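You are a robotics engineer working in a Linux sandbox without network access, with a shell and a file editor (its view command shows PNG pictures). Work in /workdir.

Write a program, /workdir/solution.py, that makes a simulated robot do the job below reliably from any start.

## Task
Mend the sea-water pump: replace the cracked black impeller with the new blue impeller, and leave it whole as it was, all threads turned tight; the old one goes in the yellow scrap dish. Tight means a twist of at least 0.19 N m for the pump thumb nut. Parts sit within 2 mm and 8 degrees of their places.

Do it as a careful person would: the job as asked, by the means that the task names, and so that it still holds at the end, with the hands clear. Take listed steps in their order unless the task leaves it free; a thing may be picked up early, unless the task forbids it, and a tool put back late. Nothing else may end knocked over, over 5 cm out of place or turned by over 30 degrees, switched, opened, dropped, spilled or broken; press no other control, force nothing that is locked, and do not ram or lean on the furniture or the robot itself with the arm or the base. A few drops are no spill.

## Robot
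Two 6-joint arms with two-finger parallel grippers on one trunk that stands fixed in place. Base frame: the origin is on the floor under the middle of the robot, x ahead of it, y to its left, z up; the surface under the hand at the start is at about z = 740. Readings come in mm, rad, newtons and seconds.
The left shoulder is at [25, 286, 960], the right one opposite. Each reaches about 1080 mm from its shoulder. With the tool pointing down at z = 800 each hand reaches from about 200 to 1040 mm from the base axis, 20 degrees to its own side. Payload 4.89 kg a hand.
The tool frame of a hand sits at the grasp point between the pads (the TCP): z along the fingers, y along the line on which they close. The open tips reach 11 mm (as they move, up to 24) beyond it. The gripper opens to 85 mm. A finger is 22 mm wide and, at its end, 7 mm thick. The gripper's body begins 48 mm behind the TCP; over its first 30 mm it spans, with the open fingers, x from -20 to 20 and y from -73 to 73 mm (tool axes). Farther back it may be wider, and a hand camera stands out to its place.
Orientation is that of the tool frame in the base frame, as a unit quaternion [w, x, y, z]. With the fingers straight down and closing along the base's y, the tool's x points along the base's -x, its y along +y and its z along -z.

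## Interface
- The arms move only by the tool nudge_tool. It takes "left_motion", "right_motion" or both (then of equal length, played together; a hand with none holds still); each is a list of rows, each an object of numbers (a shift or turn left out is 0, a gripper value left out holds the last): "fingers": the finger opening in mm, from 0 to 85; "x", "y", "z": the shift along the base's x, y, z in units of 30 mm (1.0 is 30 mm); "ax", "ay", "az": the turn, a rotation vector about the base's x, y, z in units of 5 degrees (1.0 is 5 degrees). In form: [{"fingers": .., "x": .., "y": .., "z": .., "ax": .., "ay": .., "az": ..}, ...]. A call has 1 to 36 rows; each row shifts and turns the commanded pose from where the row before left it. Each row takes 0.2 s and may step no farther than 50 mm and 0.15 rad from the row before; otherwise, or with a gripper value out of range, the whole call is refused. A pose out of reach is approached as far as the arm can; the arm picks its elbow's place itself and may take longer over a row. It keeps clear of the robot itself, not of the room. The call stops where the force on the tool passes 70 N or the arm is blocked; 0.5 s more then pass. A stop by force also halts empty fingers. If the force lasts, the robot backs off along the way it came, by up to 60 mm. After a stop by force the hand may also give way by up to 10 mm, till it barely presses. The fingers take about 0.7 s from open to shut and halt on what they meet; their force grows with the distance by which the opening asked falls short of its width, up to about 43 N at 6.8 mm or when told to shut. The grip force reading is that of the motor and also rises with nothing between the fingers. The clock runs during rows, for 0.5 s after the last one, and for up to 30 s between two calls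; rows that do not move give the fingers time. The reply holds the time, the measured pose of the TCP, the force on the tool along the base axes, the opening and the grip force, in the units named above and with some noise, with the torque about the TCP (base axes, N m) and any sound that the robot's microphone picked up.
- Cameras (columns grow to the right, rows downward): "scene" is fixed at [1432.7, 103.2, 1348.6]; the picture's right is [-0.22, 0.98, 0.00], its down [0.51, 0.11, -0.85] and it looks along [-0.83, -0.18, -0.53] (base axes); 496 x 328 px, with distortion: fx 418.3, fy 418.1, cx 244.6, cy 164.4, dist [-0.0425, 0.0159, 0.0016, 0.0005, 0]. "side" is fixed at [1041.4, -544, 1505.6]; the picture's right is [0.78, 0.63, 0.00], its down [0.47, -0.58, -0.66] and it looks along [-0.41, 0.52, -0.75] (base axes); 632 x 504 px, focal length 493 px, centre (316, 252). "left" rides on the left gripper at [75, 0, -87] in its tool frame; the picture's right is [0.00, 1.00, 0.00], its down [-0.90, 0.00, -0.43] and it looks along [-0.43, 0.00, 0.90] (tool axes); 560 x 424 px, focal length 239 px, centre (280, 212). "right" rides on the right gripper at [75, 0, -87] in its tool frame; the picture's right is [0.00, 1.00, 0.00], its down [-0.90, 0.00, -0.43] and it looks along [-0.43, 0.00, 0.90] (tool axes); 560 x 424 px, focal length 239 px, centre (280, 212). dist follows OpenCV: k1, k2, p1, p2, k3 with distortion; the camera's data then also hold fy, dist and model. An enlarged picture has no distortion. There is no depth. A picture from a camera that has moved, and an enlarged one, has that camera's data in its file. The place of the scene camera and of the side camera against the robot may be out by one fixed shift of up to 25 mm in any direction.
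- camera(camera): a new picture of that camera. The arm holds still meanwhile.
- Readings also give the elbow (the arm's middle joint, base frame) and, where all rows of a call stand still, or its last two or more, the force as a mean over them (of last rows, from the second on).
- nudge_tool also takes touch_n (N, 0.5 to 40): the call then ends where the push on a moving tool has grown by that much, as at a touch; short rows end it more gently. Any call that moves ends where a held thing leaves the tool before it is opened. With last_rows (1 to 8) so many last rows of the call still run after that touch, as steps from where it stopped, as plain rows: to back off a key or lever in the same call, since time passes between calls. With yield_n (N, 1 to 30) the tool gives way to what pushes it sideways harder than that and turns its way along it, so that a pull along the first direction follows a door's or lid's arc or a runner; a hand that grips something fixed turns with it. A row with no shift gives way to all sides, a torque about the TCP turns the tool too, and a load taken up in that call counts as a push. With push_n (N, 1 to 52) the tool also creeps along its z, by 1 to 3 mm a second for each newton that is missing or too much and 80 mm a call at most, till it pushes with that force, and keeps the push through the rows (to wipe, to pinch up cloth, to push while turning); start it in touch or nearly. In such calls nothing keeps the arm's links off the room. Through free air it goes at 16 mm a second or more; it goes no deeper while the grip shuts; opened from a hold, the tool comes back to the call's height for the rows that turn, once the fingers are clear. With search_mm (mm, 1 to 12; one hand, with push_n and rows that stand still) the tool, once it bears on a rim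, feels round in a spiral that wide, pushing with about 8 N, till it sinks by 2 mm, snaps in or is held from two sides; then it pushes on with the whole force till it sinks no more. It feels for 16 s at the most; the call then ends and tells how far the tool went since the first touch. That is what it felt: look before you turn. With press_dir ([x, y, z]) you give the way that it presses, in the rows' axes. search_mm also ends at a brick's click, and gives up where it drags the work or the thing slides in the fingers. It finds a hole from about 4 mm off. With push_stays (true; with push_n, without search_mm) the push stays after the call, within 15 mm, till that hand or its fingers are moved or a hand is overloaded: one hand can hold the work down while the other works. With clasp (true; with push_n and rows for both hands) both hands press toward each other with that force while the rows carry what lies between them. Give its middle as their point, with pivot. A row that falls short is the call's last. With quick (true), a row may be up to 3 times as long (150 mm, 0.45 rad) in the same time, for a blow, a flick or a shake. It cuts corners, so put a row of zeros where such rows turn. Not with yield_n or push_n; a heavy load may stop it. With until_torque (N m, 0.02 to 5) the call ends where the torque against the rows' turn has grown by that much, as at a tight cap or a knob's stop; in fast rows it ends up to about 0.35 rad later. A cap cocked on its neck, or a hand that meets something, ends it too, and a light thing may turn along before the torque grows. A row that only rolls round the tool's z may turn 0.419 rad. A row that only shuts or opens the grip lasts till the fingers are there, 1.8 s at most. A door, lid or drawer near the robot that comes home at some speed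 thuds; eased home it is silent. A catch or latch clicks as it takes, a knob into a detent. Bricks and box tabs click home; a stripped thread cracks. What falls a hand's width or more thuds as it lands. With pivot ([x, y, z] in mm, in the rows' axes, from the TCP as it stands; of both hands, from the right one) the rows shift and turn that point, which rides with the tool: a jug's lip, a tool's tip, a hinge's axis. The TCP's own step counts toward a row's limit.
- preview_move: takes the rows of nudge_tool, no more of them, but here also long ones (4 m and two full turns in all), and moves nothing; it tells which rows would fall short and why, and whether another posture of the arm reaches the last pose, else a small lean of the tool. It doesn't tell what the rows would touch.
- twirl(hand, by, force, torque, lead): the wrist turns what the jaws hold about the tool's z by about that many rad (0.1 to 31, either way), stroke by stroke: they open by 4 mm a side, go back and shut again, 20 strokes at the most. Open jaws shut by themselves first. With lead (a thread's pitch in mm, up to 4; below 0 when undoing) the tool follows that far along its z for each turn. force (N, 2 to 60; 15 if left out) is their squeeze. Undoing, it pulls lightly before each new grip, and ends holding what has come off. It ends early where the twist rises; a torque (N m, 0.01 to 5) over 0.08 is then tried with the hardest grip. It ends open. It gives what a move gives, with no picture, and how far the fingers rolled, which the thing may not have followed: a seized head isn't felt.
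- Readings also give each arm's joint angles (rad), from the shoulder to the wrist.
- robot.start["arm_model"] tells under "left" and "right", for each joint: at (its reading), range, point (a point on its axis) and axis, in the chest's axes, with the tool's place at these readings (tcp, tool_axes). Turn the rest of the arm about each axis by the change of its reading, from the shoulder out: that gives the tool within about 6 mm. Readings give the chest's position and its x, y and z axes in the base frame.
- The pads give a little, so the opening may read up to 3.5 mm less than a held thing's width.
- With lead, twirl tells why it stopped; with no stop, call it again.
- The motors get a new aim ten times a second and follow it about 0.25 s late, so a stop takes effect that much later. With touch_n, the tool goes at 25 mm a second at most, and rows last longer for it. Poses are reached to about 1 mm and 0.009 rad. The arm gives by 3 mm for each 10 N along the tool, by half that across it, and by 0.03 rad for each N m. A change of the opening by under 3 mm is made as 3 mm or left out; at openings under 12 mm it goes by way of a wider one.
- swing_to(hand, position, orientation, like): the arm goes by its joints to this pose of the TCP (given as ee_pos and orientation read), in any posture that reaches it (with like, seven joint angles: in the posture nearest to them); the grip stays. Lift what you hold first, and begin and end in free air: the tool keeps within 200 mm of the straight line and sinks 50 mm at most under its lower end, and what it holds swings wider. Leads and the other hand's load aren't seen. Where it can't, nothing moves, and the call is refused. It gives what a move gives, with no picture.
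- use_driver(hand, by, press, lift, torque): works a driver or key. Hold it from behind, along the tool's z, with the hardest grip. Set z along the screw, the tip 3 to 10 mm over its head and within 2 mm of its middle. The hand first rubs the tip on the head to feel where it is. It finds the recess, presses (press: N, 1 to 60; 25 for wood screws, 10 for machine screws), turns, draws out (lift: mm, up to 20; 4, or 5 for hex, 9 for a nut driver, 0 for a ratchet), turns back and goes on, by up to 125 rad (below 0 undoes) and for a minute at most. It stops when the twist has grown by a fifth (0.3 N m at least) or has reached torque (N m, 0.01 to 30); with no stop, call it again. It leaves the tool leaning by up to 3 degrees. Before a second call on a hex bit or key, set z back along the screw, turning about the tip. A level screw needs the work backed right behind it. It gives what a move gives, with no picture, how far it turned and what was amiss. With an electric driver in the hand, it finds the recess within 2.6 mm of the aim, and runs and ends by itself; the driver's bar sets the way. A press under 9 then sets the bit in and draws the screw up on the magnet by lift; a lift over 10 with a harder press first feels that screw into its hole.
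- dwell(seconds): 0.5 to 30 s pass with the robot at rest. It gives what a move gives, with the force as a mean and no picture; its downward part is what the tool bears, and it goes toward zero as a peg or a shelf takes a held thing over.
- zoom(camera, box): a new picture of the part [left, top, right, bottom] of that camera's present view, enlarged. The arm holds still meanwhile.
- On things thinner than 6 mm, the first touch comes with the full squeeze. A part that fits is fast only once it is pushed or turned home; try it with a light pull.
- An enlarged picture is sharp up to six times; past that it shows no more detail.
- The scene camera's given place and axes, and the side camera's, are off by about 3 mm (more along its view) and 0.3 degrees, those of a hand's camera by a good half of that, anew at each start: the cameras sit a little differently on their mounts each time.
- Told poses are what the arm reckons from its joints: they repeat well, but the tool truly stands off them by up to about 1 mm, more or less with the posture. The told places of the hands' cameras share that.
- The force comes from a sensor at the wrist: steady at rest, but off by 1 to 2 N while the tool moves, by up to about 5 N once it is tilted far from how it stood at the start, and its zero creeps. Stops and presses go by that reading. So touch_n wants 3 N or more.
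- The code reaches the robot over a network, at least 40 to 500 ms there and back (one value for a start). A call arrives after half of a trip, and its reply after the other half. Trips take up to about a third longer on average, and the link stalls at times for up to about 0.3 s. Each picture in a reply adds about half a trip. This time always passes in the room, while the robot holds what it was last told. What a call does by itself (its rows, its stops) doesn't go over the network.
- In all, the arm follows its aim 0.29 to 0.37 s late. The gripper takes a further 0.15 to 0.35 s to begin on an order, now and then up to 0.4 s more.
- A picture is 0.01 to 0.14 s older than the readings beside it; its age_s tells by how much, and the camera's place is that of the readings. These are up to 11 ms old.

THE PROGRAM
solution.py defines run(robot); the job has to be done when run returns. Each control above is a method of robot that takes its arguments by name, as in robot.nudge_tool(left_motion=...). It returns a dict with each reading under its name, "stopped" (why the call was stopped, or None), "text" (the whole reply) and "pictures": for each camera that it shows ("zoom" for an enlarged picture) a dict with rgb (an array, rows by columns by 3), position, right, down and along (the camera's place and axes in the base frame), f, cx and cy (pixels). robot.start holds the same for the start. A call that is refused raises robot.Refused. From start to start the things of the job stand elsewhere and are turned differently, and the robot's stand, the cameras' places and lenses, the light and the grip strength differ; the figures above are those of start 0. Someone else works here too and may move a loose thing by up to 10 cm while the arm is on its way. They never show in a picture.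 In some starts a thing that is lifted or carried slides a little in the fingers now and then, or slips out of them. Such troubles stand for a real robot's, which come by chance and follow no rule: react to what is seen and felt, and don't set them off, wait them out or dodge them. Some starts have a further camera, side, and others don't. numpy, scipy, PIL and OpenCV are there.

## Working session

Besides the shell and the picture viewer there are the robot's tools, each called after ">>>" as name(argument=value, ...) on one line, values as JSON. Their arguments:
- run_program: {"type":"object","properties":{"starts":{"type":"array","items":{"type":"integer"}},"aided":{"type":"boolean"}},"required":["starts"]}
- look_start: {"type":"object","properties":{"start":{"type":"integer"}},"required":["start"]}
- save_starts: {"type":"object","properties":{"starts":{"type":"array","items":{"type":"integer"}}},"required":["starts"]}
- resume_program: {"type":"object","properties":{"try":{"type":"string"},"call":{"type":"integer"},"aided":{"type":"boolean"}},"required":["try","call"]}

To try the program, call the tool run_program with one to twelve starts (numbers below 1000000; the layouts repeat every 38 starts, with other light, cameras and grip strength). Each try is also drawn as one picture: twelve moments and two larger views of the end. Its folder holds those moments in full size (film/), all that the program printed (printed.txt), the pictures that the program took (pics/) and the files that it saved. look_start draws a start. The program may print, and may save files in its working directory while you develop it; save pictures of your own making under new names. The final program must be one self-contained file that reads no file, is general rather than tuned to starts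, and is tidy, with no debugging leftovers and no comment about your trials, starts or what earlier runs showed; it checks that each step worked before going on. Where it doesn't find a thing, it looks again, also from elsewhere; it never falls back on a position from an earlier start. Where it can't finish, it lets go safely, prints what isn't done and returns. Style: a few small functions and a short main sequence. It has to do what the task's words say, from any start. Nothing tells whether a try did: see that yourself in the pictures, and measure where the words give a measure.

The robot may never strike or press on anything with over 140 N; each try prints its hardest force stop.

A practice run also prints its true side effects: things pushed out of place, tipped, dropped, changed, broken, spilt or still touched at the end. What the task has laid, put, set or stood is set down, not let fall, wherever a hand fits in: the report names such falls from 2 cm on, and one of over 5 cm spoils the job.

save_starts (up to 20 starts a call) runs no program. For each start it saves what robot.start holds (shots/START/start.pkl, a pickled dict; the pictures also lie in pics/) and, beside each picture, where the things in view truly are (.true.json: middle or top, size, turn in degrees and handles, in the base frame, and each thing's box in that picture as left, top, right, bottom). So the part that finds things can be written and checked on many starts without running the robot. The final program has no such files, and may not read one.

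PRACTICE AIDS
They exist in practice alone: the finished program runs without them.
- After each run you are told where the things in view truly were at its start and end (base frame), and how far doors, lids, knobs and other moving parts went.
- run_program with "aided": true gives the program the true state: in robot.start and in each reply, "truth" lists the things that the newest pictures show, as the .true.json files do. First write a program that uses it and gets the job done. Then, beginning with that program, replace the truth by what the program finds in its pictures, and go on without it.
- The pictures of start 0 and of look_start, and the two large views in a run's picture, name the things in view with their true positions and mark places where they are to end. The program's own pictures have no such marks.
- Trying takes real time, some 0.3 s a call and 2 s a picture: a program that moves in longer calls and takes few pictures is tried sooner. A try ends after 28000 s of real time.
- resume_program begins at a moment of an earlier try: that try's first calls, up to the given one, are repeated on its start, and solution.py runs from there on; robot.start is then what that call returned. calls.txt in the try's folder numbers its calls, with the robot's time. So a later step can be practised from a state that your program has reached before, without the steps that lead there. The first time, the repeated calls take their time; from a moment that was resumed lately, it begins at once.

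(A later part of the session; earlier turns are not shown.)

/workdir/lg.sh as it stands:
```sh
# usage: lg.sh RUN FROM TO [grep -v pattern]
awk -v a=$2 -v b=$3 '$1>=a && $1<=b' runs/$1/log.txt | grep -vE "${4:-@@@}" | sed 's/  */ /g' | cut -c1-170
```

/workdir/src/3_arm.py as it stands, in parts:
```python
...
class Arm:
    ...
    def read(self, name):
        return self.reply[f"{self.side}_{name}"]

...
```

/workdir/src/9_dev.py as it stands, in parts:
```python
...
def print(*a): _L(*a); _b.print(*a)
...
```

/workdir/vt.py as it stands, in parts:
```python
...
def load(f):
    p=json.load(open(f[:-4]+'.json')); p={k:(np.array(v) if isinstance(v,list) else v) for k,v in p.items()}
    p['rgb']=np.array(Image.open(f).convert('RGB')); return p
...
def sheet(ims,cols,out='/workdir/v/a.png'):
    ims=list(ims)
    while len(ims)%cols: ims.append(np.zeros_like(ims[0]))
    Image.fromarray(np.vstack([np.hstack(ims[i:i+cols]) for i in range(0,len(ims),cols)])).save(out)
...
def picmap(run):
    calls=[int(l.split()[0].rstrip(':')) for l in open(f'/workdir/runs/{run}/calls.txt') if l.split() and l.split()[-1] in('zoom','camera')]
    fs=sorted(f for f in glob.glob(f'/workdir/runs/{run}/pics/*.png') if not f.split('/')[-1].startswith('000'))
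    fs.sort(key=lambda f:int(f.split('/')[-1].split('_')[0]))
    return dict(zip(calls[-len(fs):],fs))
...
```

>>> resume_program(try="024_start18", call=240, aided=true)

```text
start 18: the program ran to its end; ended at 1056 s after 340 calls; force stops 10, the hardest at 70 N; side effects: pm nut1 on the floor; pm cover is still touched; pm chamber is still touched; picture: runs/027_start18/film.png
truly, at the start (base frame, mm): new blue impeller middle [659.0, 41.0, 760.0], turned 81.0 degrees; pump chamber middle [795.0, -104.0, 808.0], turned 180.0 degrees; pump cover middle [795.0, -104.0, 830.0], turned 180.0 degrees; pump thumb nut middle [795.0, -134.0, 833.0], turned 180.0 degrees; pump thumb nut middle [829.0, -76.0, 833.0], turned 180.0 degrees; pump thumb nut middle [761.0, -76.0, 833.0], turned 180.0 degrees; yellow scrap dish inside top [495.0, -90.0, 753.0], turned 180.0 degrees; pump leaflet middle [791.0, -372.0, 873.0], turned 178.0 degrees; yellow scrap dish middle [495.0, -90.0, 761.0], turned 180.0 degrees
truly, at the end (base frame, mm): pump chamber middle [796.0, -106.0, 808.0], turned -179.0 degrees; pump cover middle [796.0, -106.0, 830.0], turned -179.0 degrees; pump thumb nut middle [735.0, -64.0, 771.0], turned -163.0 degrees; pump thumb nut middle [2200.0, 333.0, 13.0], turned -178.0 degrees; pump thumb nut middle [1080.0, 136.0, 753.0], turned -1.0 degrees; cracked black impeller middle [496.0, -92.0, 764.0], turned -180.0 degrees; yellow scrap dish inside top [496.0, -91.0, 753.0], turned 180.0 degrees; pump pedestal middle [796.0, -97.0, 793.0], turned -180.0 degrees; pump kit board middle [796.0, -71.0, 744.0], turned 180.0 degrees; yellow scrap dish middle [496.0, -91.0, 761.0], turned 180.0 degrees; pump leaflet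 middle [791.0, -372.0, 873.0], turned 178.0 degrees; blue mailer left front ear middle [753.0, 129.0, 525.0], turned to -0.0 degrees (shut 90.0, open 0.0); blue mailer front wall middle [625.0, 130.0, 525.0], turned to 0.0 degrees (shut 90.0, open 0.0); blue mailer right front ear middle [498.0, 129.0, 525.0], turned to -0.0 degrees (shut 90.0, open 0.0)
truly, parts that move: blue mailer left front ear turns from 90 (shut) to 0 (open) degrees: -0 at the start, -0 to -0 on the way, -0 at the end; blue mailer front wall turns from 90 (shut) to 0 (open) degrees: 0 at the start, 0 to 0 on the way, 0 at the end; blue mailer right front ear turns from 90 (shut) to 0 (open) degrees: -0 at the start, -0 to -0 on the way, -0 at the end
DROP pump thumb nut 107 26 [788.  13.] [(727, 31, 756, 0), (809, 30, 756, 0), (796, 9, 759, 37)]
Trouble: the fingers do not go round the thumb nut.
Trouble: the fingers do not go round the thumb nut.
Trouble: the fingers do not go round the thumb nut.
Trouble: the fingers do not go round the thumb nut.
Trouble: the fingers do not go round the thumb nut.
Trouble: the fingers do not go round the thumb nut.
Trouble: the fingers do not go round the thumb nut.
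Trouble: the fingers do not go round the thumb nut.
Trouble: the fingers do not go round the thumb nut.
Trouble: the fingers do not go round the thumb nut.
FAILED 255 325
DROP pump thumb nut 100 34 [810.   7.] [(727, 31, 756, 0), (1984, 365, 13, 90), (803, 10, 759, 37)]
Trouble: the thumb nut has fallen over.
RECOVERED 342 371
DROP pump thumb nut 75 29 [733. -35.] [(735, -62, 771, 37), (2200, 333, 13, 90), (807, 29, 756, 0)]
Trouble: the hand met something on its way.
Trouble: the hand met something on its way.
Trouble: the fingers do not go round the thumb nut.
Trouble: the hand met something on its way.
Trouble: the hand met something on its way.
Trouble: the fingers do not go round the thumb nut.
Trouble: the hand met something on its way.
Trouble: the fingers do not go round the thumb nut.
Trouble: the fingers do not go round the thumb nut.
Trouble: the fingers do not go round the thumb nut.
FAILED 386 455
DROP pump thumb nut 109 49 [731. -34.] [(735, -63, 771, 37), (2200, 333, 13, 90), (731, 48, 756, 0)]
RECOVERED 472 490
DROP pump thumb nut 108 33 [796.  14.] [(735, -63, 771, 37), (2200, 333, 13, 90), (1080, 136, 753, 90)]
Trouble: the hand met something on its way.
Trouble: the fingers do not go round the thumb nut.
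Trouble: the hand met something on its way.
Trouble: the hand met something on its way.
Trouble: the fingers do not go round the thumb nut.
Trouble: the hand met something on its way.
Trouble: the fingers do not go round the thumb nut.
Trouble: the hand met something on its way.
Trouble: the fingers do not go round the thumb nut.
Trouble: the fingers do not go round the thumb nut.
FAILED 505 580
```

```bash
cd /workdir && sh lg.sh 027_start18 255 275 'TRUE (y|n|pump [cpkl])|^ *[0-9]+ +[0-9.]+ +[<>] (lift|attempt|find|pick)' | sed "s/\['hardest.*//;s/\['stops.*//" | cut -c1-160 | head -70; echo ....; sh lg.sh 027_start18 386 402 'TRUE (y|n|pump [cpkl])|^ *[0-9]+ +[0-9.]+ +[<>] (lift|attempt|find|pick)' | sed "s/\['hardest.*//;s/\['stops.*//" | cut -c1-160 | head -50;  echo ....; sh lg.sh 027_start18 505 522 'TRUE (y|n|pump [cpkl])|^ *[0-9]+ +[0-9.]+ +[<>] (lift|attempt|find|pick)' | sed "s/\['hardest.*//;s/\['stops.*//" | cut -c1-160 | head -50
```

```text
 255 485.0 DROP pump thumb nut 107 26 [788. 13.] [(727, 31, 756, 0), (809, 30, 756, 0), (796, 9, 759, 37)]
 256 486.4 . r 2 [85] [806.9, 13.1, 889.3] y-0.0 F[-0.8, -0.6, 0.5] T-0.01 w85.2 g0.1 e[-0.2,0.4,-0.7] s36 
 257 486.4 loose thumb nut (749.00) [787.06 12.75] (<800.8 7.1 753.7 y9.3 t37.8> 0.88) 3.0s
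 258 490.6 . r 1 [85] [820.7, 7.1, 888.7] y-0.0 F[-1.0, -0.3, 0.4] T-0.01 w85.2 g0.0 e[-0.1,-0.0,-1.3] s15 
 259 490.6 loose thumb nut (749.00) [800.84 7.1 ] (<801.0 7.3 753.8 y9.3 t37.8> 0.88) 2.4s
 259 490.6 > grasp thumb nut0 <801.0 7.3 753.8 y153.3 t37.8>
 259 490.6 > fallen_hold <801.0 7.3 753.8 y153.3 t37.8>
 259 490.6 < fallen_hold <795.6 10.1 780.7 y-27.5> 
 260 495.3 . r 4 [35] [795.5, 9.2, 889.0] y-27.5 F[-0.7, -0.6, 0.1] T-0.01 w34.8 g0.0 e[-0.1,-0.9,-1.0] s6 
 261 496.4 . r 2 [35] [795.0, 9.2, 810.1] y-27.4 F[-0.6, -0.5, 0.5] T0.0 w34.8 g0.0 e[-0.6,-0.9,-0.6] s40 
 262 498.6 . r 7 {'touch_n': 6} [795.8, 10.9, 787.5] y-27.4 F[-0.9, -1.3, 2.1] T-0.01 w34.8 g0.0 STOP the force on the tool changed by as much 
 262 498.6 TRUE pump thumb nut (796, 9, 759, -104, 39)
 262 498.6 Trouble: the fingers do not go round the thumb nut.
 263 499.9 . r 1 [42.8] [795.7, 11.0, 787.4] y-27.4 F[-0.6, -0.4, 0.2] T-0.01 w42.8 g0.2 e[-0.1,0.1,-0.1] s0 
 264 501.8 . r 6 [795.6, 10.8, 890.2] y-27.4 F[-0.2, -0.2, -0.1] T-0.01 w42.8 g0.1 e[-0.2,-0.1,0.2] s17 
 265 503.4 . r 4 [85] [820.9, 7.5, 889.2] y-0.1 F[-0.8, -0.7, 0.3] T0.0 w85.2 g0.0 e[-0.1,0.2,-0.8] s6 
 266 503.4 loose thumb nut (749.00) [801.04 7.26] (<800.9 7.2 753.9 y10.0 t39.5> 0.85) 2.5s
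 266 503.4 > grasp thumb nut0 <800.9 7.2 753.9 y153.4 t39.5>
 266 503.4 > fallen_hold <800.9 7.2 753.9 y153.4 t39.5>
 266 503.4 < fallen_hold <795.3 10.2 780.6 y-28.3> 
 267 508.2 . r 4 [35] [795.3, 10.4, 889.6] y-28.2 F[-0.4, -0.4, 0.5] T0.01 w34.8 g0.1 e[-0.0,0.2,-0.4] s6 
 268 509.3 . r 2 [35] [794.4, 9.7, 810.1] y-28.2 F[-0.7, -0.5, 0.7] T0.01 w34.8 g0.0 e[-0.9,-0.5,-0.5] s40 
 269 511.5 . r 7 {'touch_n': 6} [796.2, 10.1, 787.4] y-28.2 F[-1.2, -0.9, 1.6] T0.04 w34.8 g0.0 STOP the force on the tool changed by as much 
 269 511.5 Trouble: the fingers do not go round the thumb nut.
 270 512.8 . r 1 [42.8] [796.2, 10.1, 787.3] y-28.2 F[-0.3, -0.2, 0.2] T0.01 w42.8 g0.0 e[0.0,0.0,-0.1] s0 
 271 514.8 . r 6 [796.2, 9.9, 890.1] y-28.2 F[-0.6, -0.3, -0.1] T0.0 w42.8 g0.0 e[0.0,-0.2,0.1] s17 
 272 516.3 . r 4 [85] [820.6, 6.6, 890.5] y0.1 F[-0.7, -0.2, 0.5] T0.0 w85.2 g0.7 e[-0.3,-0.6,0.5] s6 
 273 516.3 loose thumb nut (749.00) [800.9 7.16] (<801.0 7.3 753.6 y10.2 t38.2> 0.88) 3.1s
 273 516.3 > grasp thumb nut0 <801.0 7.3 753.6 y154.8 t38.2>
 273 516.3 > fallen_hold <801.0 7.3 753.6 y154.8 t38.2>
 273 516.3 < fallen_hold <795.7 10.5 780.4 y-31.3> 
 274 521.7 . r 4 [35] [795.7, 10.0, 889.7] y-31.3 F[-0.5, -0.4, -0.2] T-0.01 w35.2 g0.0 e[-0.0,-0.5,-0.3] s6 
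 275 522.8 . r 2 [35] [795.7, 10.1, 810.2] y-31.2 F[-0.8, -0.4, 0.5] T0.0 w35.2 g0.0 e[-0.0,-0.4,-0.2] s40 
....
 386 717.4 DROP pump thumb nut 75 29 [733. -35.] [(735, -62, 771, 37), (2200, 333, 13, 90), (807, 29, 756, 0)]
 387 718.7 . r 2 [85] [752.1, -34.1, 889.6] y0.3 F[-0.3, -0.5, 0.9] T0.0 w85.2 g0.1 e[-0.7,0.4,-0.4] s36 
 388 718.7 loose thumb nut (749.00 761.00) [732.78 -34.47] (<740.1 -54.4 764.0 y-175.4 t180.0> 0.25) 3.9s
 389 724.3 . r 4 [85] [666.2, -65.7, 1029.5] y0.5 F[-0.2, -0.6, -0.2] T-0.01 w85.2 g0.0 e[0.2,-0.2,-0.5] s42 
 391 726.2 . r 4 [85] [762.1, -66.2, 889.6] y0.3 F[-0.4, -0.6, 0.7] T-0.02 w85.2 g0.1 e[0.2,-0.2,-0.4] s42 
 392 726.2 loose thumb nut (761.00) [741.89 -65.95] (<735.8 -57.1 765.0 y14.5 t37.4> 0.81) 2.9s
 393 730.2 . r 1 [85] [755.4, -57.7, 888.9] y0.3 F[0.1, -0.8, 0.2] T-0.01 w85.2 g0.1 e[-0.4,-0.6,-1.1] s11 
 394 730.2 loose thumb nut (761.00) [735.83 -57.05] (<735.9 -57.1 765.0 y14.5 t37.3> 0.81) 3.0s
 394 730.2 > grasp thumb nut1 <735.9 -57.1 765.0 y129.8 t37.3>
 394 730.2 > fallen_hold <735.9 -57.1 765.0 y129.8 t37.3>
 394 730.2 < fallen_hold <735.7 -63.1 792.0 y87.9> 
 395 735.1 . r 5 [35] [735.5, -63.1, 889.4] y88.4 F[0.2, -0.8, 0.0] T-0.02 w35.6 g0.0 e[-0.2,0.0,-0.6] s21 
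 396 736.3 . r 2 [35] [735.3, -62.4, 858.4] y88.2 F[-0.6, -0.1, 1.2] T0.0 w35.6 g0.1 STOP the force on the tool passed its limit a 
 396 736.3 Trouble: the hand met something on its way.
 397 737.6 . r 1 [43.6] [735.5, -62.0, 858.8] y88.2 F[-1.7, 1.6, 1.4] T0.02 w43.6 g0.1 e[0.2,0.4,0.4] s0 
 398 738.7 . r 2 [735.8, -62.6, 890.6] y88.2 F[0.1, -0.5, -0.1] T-0.02 w43.6 g0.0 e[0.5,-0.2,0.6] s16 
 399 740.4 . r 5 [85] [755.9, -57.9, 890.0] y-0.2 F[-0.4, -0.5, 0.1] T0.0 w85.2 g0.0 e[-0.0,-0.8,0.0] s21 
 400 740.4 loose thumb nut (761.00) [735.91 -57.06] (<735.8 -57.1 765.4 y14.5 t37.5> 0.80) 2.8s
 400 740.4 > grasp thumb nut1 <735.8 -57.1 765.4 y144.8 t37.5>
 400 740.4 > fallen_hold <735.8 -57.1 765.4 y144.8 t37.5>
 400 740.4 < fallen_hold <735.6 -63.1 792.4 y88.1> 
 401 745.2 . r 5 [35] [736.2, -63.5, 890.3] y88.1 F[-0.1, -0.7, 0.1] T0.0 w34.8 g0.1 e[0.6,-0.4,0.3] s21 
 402 746.7 . r 2 [35] [739.6, -60.8, 836.9] y88.5 F[-2.8, 3.2, 1.3] T0.05 w35.6 g0.1 STOP the force on the tool passed its limit a 
 402 746.7 Trouble: the hand met something on its way.
....
 505 919.8 DROP pump thumb nut 108 33 [796. 14.] [(735, -63, 771, 37), (2200, 333, 13, 90), (1080, 136, 753, 90)]
 506 921.1 . r 2 [85] [816.8, 14.7, 890.1] y-0.1 F[0.3, 0.1, 0.2] T0.0 w85.2 g0.0 e[0.7,0.3,0.1] s36 
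 507 921.1 loose thumb nut (749.00) [796.15 14.37] (<808.9 1.0 761.4 y-169.4 t90.0> 0.11) 3.1s
 508 926.2 . r 5 [85] [666.8, -66.1, 1029.8] y-0.1 F[1.0, -0.4, -0.1] T-0.02 w85.2 g0.2 e[0.8,-0.6,-0.2] s44 
 510 928.2 . r 5 [85] [804.3, -38.4, 889.7] y-0.1 F[0.4, -0.2, 0.6] T-0.01 w85.2 g0.1 e[0.8,-0.0,-0.3] s40 
 511 928.2 loose thumb nut (761.00) [783.48 -38.36] (<785.2 -47.4 773.4 y175.8 t90.0> 0.38) 3.3s
 512 932.9 . r 2 [85] [859.2, -36.5, 889.6] y-0.1 F[0.1, -0.3, 0.1] T-0.02 w85.2 g0.0 e[0.6,-0.4,-0.4] s28 
 513 932.9 loose thumb nut (761.00) [838.59 -36.09] (<829.1 -29.1 773.4 y87.9 t90.0> 0.20) 2.7s
 514 939.5 . r 9 [85] [507.3, -95.2, 1030.1] y-0.1 F[0.4, -0.5, -0.3] T-0.02 w85.2 g0.1 e[1.3,0.3,0.1] s43 
 516 942.8 . r 7 [85] [768.9, -65.8, 891.1] y-0.1 F[0.6, -0.4, 0.0] T-0.02 w85.2 g0.0 e[0.5,-0.4,1.1] s43 
 517 942.8 loose thumb nut (761.00) [748.4 -65.37] (<735.9 -58.2 765.4 y14.7 t37.4> 0.81) 2.9s
 518 946.9 . r 1 [85] [756.8, -58.7, 891.3] y-0.1 F[0.3, -0.4, 0.2] T-0.02 w85.2 g0.1 e[0.9,-0.5,1.3] s14 
 519 946.9 loose thumb nut (761.00) [735.92 -58.17] (<735.9 -58.3 765.0 y14.7 t37.4> 0.80) 3.4s
 519 946.9 > grasp thumb nut2 <735.9 -58.3 765.0 y-103.7 t37.4>
 519 946.9 > fallen_hold <735.9 -58.3 765.0 y-103.7 t37.4>
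 519 946.9 < fallen_hold <735.7 -64.4 792.0 y88.2> 
 520 953.1 . r 5 [35] [736.9, -64.8, 890.2] y88.2 F[0.4, -0.3, -0.1] T-0.01 w35.2 g0.0 e[1.2,-0.4,0.2] s21 
 521 954.2 . r 2 [35] [737.2, -64.8, 860.3] y88.2 F[-1.3, 0.7, 3.0] T-0.02 w35.2 g0.1 STOP the force on the tool passed its limit a 
 521 954.2 Trouble: the hand met something on its way.
 522 955.5 . r 1 [43.2] [737.5, -65.0, 860.0] y88.2 F[0.2, 0.0, 0.0] T-0.02 w43.2 g0.1 e[0.3,-0.2,-0.3] s0 
```

```bash
cd /workdir && for f in $(grep -l "left the tool" runs/*/log.txt); do echo "== $f"; grep -n "left the tool" $f | cut -d: -f1 | while read n; do sed -n "$((n-4)),$((n+14))p" $f | grep -E "TRUE pump (thumb|cover|chamber)|TRUE (new|crack)|\. [lr] " | sed 's/  */ /g;s/F\[.*T[-0-9.]* //' | cut -c1-110 | head -8; done; done
```

```text
== runs/011_start0/log.txt
== runs/013_start0/log.txt
== runs/019_start6/log.txt
 349 669.6 TRUE pump thumb nut (764, 133, 868, 131, 10)
 350 670.4 . l 5 [773.9, 114.6, 889.9] y-3.7 w16.0 g0.1 STOP the held thing left the tool; the comman ['heard:
 350 670.4 TRUE pump thumb nut (798, 112, 756, 1, 180)
 351 671.7 . l 1 [35] [774.1, 114.2, 889.9] y-3.7 w34.9 g0.1 
 352 673.5 . l 1 [85] [793.3, 114.9, 889.9] y-0.2 w84.8 g0.1 
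 354 675.4 . l 5 [85] [664.2, 37.2, 1030.2] y-0.2 w84.8 g0.1 
== runs/021_start13/log.txt
 291 664.2 . r 2 [35] [647.3, 109.2, 806.3] y36.6 w35.3 g0.1 e[-0.1,0.3,-0.2] s42 
 292 666.7 . r 7 {'touch_n': 6} [646.6, 108.9, 775.9] y35.5 w35.3 g0.0 e[-0.8,-0.0,-0.6] s4 
 293 668.5 . r 1 [17] [646.7, 108.9, 776.2] y35.5 w24.5 g35.7 e[-0.7,-0.0,-0.3] s0 
 294 670.1 . r 5 [646.6, 108.7, 861.6] y35.6 w15.7 g0.0 STOP the held thing left the tool; the comman 
 295 671.7 . r 1 [35] [646.8, 108.8, 861.7] y35.5 w35.7 g0.0 e[0.2,0.1,0.1] s0 
 296 673.1 . r 2 [646.6, 108.8, 889.9] y35.5 w35.7 g0.1 e[0.0,0.1,-0.1] s14 
 297 676.3 . r 6 [85] [850.9, -47.2, 889.9] y-0.2 w84.7 g0.0 e[-0.4,0.0,-0.1] s43 
== runs/021_start16/log.txt
 113 333.3 TRUE pump thumb nut (865, -26, 840, -104, 0)
 114 334.6 . r 16 [864.9, -25.3, 890.7] y171.7 w16.6 g0.0 STOP the held thing left the tool; the comman 
 114 334.6 TRUE pump thumb nut (751, 108, 756, 78, 0)
 114 334.6 TRUE pump thumb nut (784, 70, 756, 78, 0)
 115 336.4 . r 1 [35] [865.0, -25.4, 890.8] y171.7 w34.9 g0.1 e[0.1,-0.1,0.1] s0 
 116 340.2 . r 13 [85] [700.3, -14.7, 1030.0] y-0.1 w85.1 g0.1 e[-0.3,-0.2,0.0] s43 
 118 343.4 . r 5 [85] [850.3, -44.3, 890.0] y-0.1 w85.1 g0.0 e[-0.3,0.2,0.0] s41 
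== runs/021_start8/log.txt
 221 485.6 . l 2 [33] [624.0, 176.0, 812.3] y-0.0 w32.8 g0.2 e[-0.9,-0.3,0.3] s39 
 222 487.9 . l 7 {'touch_n': 6} [626.1, 176.4, 782.0] y-0.0 w32.8 g0.1 e[1.2,0.1,-0.0] s4 
 223 490.4 . l 1 [13] [625.9, 176.3, 781.9] y-0.0 w20.9 g28.2 e[1.0,-0.0,-0.1] s0 
 224 492.0 . l 5 [625.8, 176.4, 875.6] y0.0 w12.4 g0.1 STOP the held thing left the tool; the comman 
 225 493.6 . l 1 [33] [625.9, 176.6, 875.9] y-0.0 w33.1 g0.1 e[0.1,0.2,0.3] s0 
 226 494.7 . l 1 [625.7, 176.6, 890.4] y-0.0 w33.1 g0.0 e[-0.1,0.2,0.4] s14 
 227 496.9 . l 6 [85] [863.3, 53.3, 890.2] y0.0 w85.1 g0.0 e[0.0,-0.1,0.2] s45 
== runs/024_start17/log.txt
 125 309.5 TRUE pump cover (794, -103, 866, -180, 0)
 126 311.5 . r 6 [698.5, 22.5, 889.9] y-0.2 w13.3 g0.0 STOP the held thing left the tool; the comman ['heard: 
 126 311.5 TRUE pump cover (737, -24, 771, -179, 21)
 127 313.1 . r 1 [33] [698.6, 22.4, 890.0] y-0.2 w33.1 g0.0 e[0.1,-0.1,0.1] s0 
 128 315.0 . r 5 [85] [623.3, -63.8, 1029.9] y-0.2 w85.3 g0.1 e[-0.2,-0.2,-0.1] s36 
 129 315.0 TRUE cracked black impeller (794, -95, 806, -180, 0)
 130 317.1 . r 5 [85] [718.5, 22.5, 889.8] y-0.2 w85.3 g0.1 e[0.1,-0.0,-0.2] s38 
== runs/024_start22/log.txt
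 329 664.6 . r 7 {'touch_n': 6} [764.4, 81.0, 776.9] y29.0 w34.8 g0.1 e[0.2,-0.3,0.4] s4 
 330 665.9 . r 1 [17] [764.4, 81.0, 777.1] y29.0 w24.3 g26.0 e[0.2,-0.3,0.6] s0 
 331 667.5 . r 5 [764.1, 80.9, 890.4] y29.0 w16.8 g0.0 STOP the held thing left the tool; the comman 
 331 667.5 TRUE pump thumb nut (780, 69, 762, 69, 90)
 332 668.9 . r 1 [35] [764.2, 80.9, 890.3] y29.0 w34.8 g0.1 e[0.1,0.0,-0.1] s0 
 333 670.5 . r 4 [85] [783.8, 80.8, 889.9] y-0.1 w85.2 g0.0 e[-0.3,-0.1,-0.1] s5 
 335 672.8 . r 5 [85] [664.2, -14.3, 1029.4] y-0.1 w85.2 g0.1 e[-0.4,0.4,-0.6] s41 
== runs/024_start24/log.txt
 307 595.6 . l 7 {'touch_n': 6} [764.6, 130.1, 776.1] y-16.7 w34.8 g0.1 e[0.9,0.3,-0.4] s4 
 308 597.6 . l 1 [17] [764.6, 130.1, 776.2] y-16.7 w24.7 g41.5 e[0.9,0.3,-0.3] s0 
 309 599.5 . l 5 [763.9, 130.3, 890.0] y-16.7 w14.0 g0.1 STOP the held thing left the tool; the comman 
 309 599.5 TRUE pump thumb nut (766, 173, 756, -110, 180)
 310 600.6 . l 1 [35] [763.9, 130.3, 890.0] y-16.7 w34.8 g0.1 e[0.0,0.0,0.0] s0 
 310 600.6 TRUE pump thumb nut (658, 129, 756, 97, 0)
 311 602.5 . l 3 [85] [782.9, 130.3, 889.3] y0.1 w85.3 g0.1 e[-0.3,-0.2,-0.7] s6 
 313 604.7 . l 5 [85] [663.3, 34.7, 1029.8] y0.1 w85.3 g0.0 e[-0.4,0.0,-0.2] s42 
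== runs/024_start25/log.txt
 265 580.4 . r 7 {'touch_n': 6} [694.4, 36.2, 781.1] y0.1 w32.6 g0.0 e[-0.7,-0.2,-0.9] s4 
 266 583.0 . r 1 [13] [694.5, 36.0, 781.2] y0.1 w20.7 g38.2 e[-0.6,-0.4,-0.8] s0 
 267 585.0 . r 5 [694.7, 36.4, 889.7] y0.1 w12.9 g0.0 STOP the held thing left the tool; the comman 
 267 585.0 TRUE pump cover (698, 27, 758, -180, 0)
 268 586.7 . r 1 [33] [694.8, 36.4, 889.6] y0.1 w32.6 g0.1 e[0.1,0.0,-0.1] s0 
 269 588.7 . r 1 [85] [715.1, 36.4, 890.3] y0.1 w85.3 g0.1 e[-0.1,-0.0,0.3] s20 
 337 742.3 . r 7 {'touch_n': 6} [769.1, 72.0, 776.8] y86.8 w35.4 g0.1 e[-0.0,0.2,0.3] s4 
 338 744.5 . r 1 [17] [768.8, 71.8, 776.5] y86.8 w24.1 g37.7 e[-0.3,-0.0,-0.0] s0 
 339 746.6 . r 5 [768.7, 71.9, 890.7] y86.8 w14.3 g0.0 STOP the held thing left the tool; the comman 
 339 746.6 TRUE pump thumb nut (807, 93, 756, 79, 180)
 340 748.2 . r 1 [35] [768.8, 72.0, 890.6] y86.8 w34.7 g0.1 e[0.1,0.1,-0.1] s0 
 341 750.3 . r 5 [85] [788.7, 72.1, 889.6] y-0.2 w85.3 g0.1 e[-0.3,0.1,-0.4] s20 
 343 753.5 . r 6 [85] [662.9, -63.7, 1030.0] y-0.0 w85.3 g0.0 e[-0.1,-0.1,-0.0] s39 
== runs/025_start24/log.txt
 366 724.2 . l 3 [35] [752.7, 175.1, 805.0] y-8.5 w34.8 g0.0 e[-0.0,-0.1,1.1] s29 
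 367 726.5 . l 7 {'touch_n': 6} [761.6, 173.7, 774.8] y-9.0 w34.8 g0.1 e[-0.3,-0.1,-0.6] s4 
 368 728.6 . l 1 [17] [761.5, 173.6, 775.0] y-9.1 w24.4 g40.6 e[-0.4,-0.2,-0.4] s0 
 369 730.2 . l 5 [761.9, 174.1, 867.4] y-9.0 w15.6 g0.1 STOP the held thing left the tool; the comman 
 369 730.2 TRUE pump thumb nut (760, 173, 756, -111, 180)
 370 731.3 . l 1 [35] [762.0, 174.1, 867.5] y-9.0 w35.6 g0.1 e[0.1,0.0,0.1] s0 
 371 732.5 . l 2 [761.6, 174.2, 890.0] y-9.1 w35.6 g0.0 e[-0.3,0.1,0.0] s11 
 372 734.2 . l 2 [85] [783.6, 173.9, 889.8] y-0.2 w85.3 g0.0 e[0.4,0.0,-0.2] s11 
```

```bash
cd /workdir && ls runs/027_start18/film runs/027_start18/pics | head -40; python3 - <<'E'
import sys; sys.path.insert(0,'/workdir')
exec(open('vt.py').read())
pm=picmap('027_start18')
ims=[]
for c in (257,388,390,392,509,511):
    if c in pm:
        im=Image.open(pm[c]).convert('RGB').resize((560,424)); ims.append(np.array(im))
sheet(ims,3)
E
```

```text
runs/027_start18/film:
00_461s.png
01_486s.png
02_541s.png
03_570s.png
04_636s.png
05_670s.png
06_745s.png
07_785s.png
08_874s.png
09_921s.png
10_1022s.png
11_1056s.png

runs/027_start18/pics:
282_zoom.json
282_zoom.png
284_zoom.json
284_zoom.png
287_zoom.json
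287_zoom.png
297_right.json
297_right.png
300_zoom.json
300_zoom.png
302_zoom.json
302_zoom.png
309_zoom.json
309_zoom.png
317_zoom.json
317_zoom.png
324_zoom.json
324_zoom.png
332_zoom.json
332_zoom.png
339_zoom.json
339_zoom.png
347_zoom.json
347_zoom.png
354_zoom.json
```

View /workdir/v/a.png

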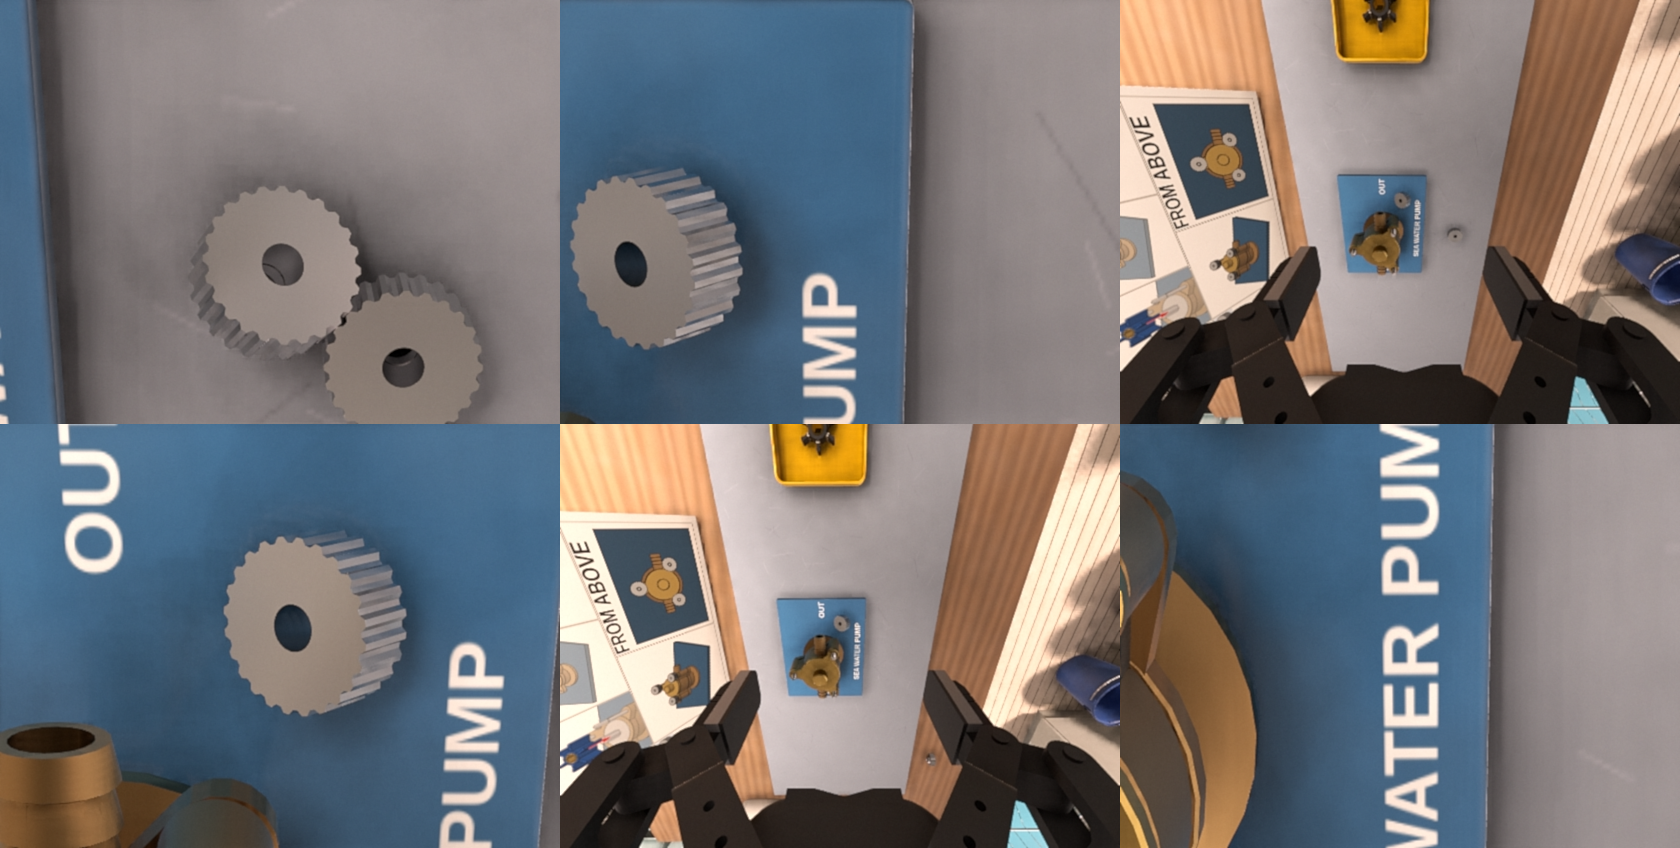

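```bash
cd /workdir && python3 - <<'E'
import json,glob
for f in sorted(glob.glob('shots/18/pics/*.true.json'))[:4]:
    d=json.load(open(f))
    L=d if isinstance(d,list) else d.get('things',d)
    for t in L:
        if 'pump' in t['name'] or 'impel' in t['name']: print(f[-22:],{k:v for k,v in t.items() if k not in('box',)})
    break
E
python3 - <<'E'
import sys; sys.path.insert(0,'/workdir')
exec(open('/workdir/vt.py').read())
pm=picmap('024_start18')
import itertools
print(list(pm)[:30])
ims=[]
for c in list(pm)[1:7]:
    im=Image.open(pm[c]).convert('RGB').resize((560,424)); ims.append(np.array(im))
sheet(ims,3)
E
```

```text
ics/000_left.true.json {'name': 'new blue impeller', 'centre': [659.0, 41.0, 760.0], 'size': [44.0, 40.0, 22.0], 'yaw': 81.0, 'tilt': 0, 'foot_top_z': [749.0, 771.0]}
ics/000_left.true.json {'name': 'pump chamber', 'centre': [795.0, -104.0, 808.0], 'size': [108.0, 76.0, 26.0], 'yaw': 180.0, 'tilt': 0, 'foot_top_z': [795.0, 821.0]}
ics/000_left.true.json {'name': 'pump cover', 'centre': [795.0, -104.0, 830.0], 'size': [83.0, 76.0, 19.0], 'yaw': 180.0, 'tilt': 0, 'foot_top_z': [821.0, 840.0]}
ics/000_left.true.json {'name': 'pump thumb nut', 'centre': [795.0, -134.0, 833.0], 'size': [25.0, 25.0, 15.0], 'yaw': 180.0, 'tilt': 0, 'foot_top_z': [826.0, 841.0]}
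ics/000_left.true.json {'name': 'pump thumb nut', 'centre': [829.0, -76.0, 833.0], 'size': [25.0, 25.0, 15.0], 'yaw': 180.0, 'tilt': 0, 'foot_top_z': [826.0, 841.0]}
ics/000_left.true.json {'name': 'pump thumb nut', 'centre': [761.0, -76.0, 833.0], 'size': [25.0, 25.0, 15.0], 'yaw': 180.0, 'tilt': 0, 'foot_top_z': [826.0, 841.0]}
ics/000_left.true.json {'name': 'pump leaflet', 'centre': [791.0, -372.0, 873.0], 'size': [420.0, 193.0, 265.0], 'yaw': 178.0, 'tilt': 0, 'foot_top_z': [740.0, 1005.0]}
[4, 6, 8, 10, 12, 14, 16, 18, 19, 46, 48, 50, 51, 78, 80, 82, 83, 112, 114, 116, 117, 131, 133, 135, 136, 150, 152, 154, 156, 157]
```

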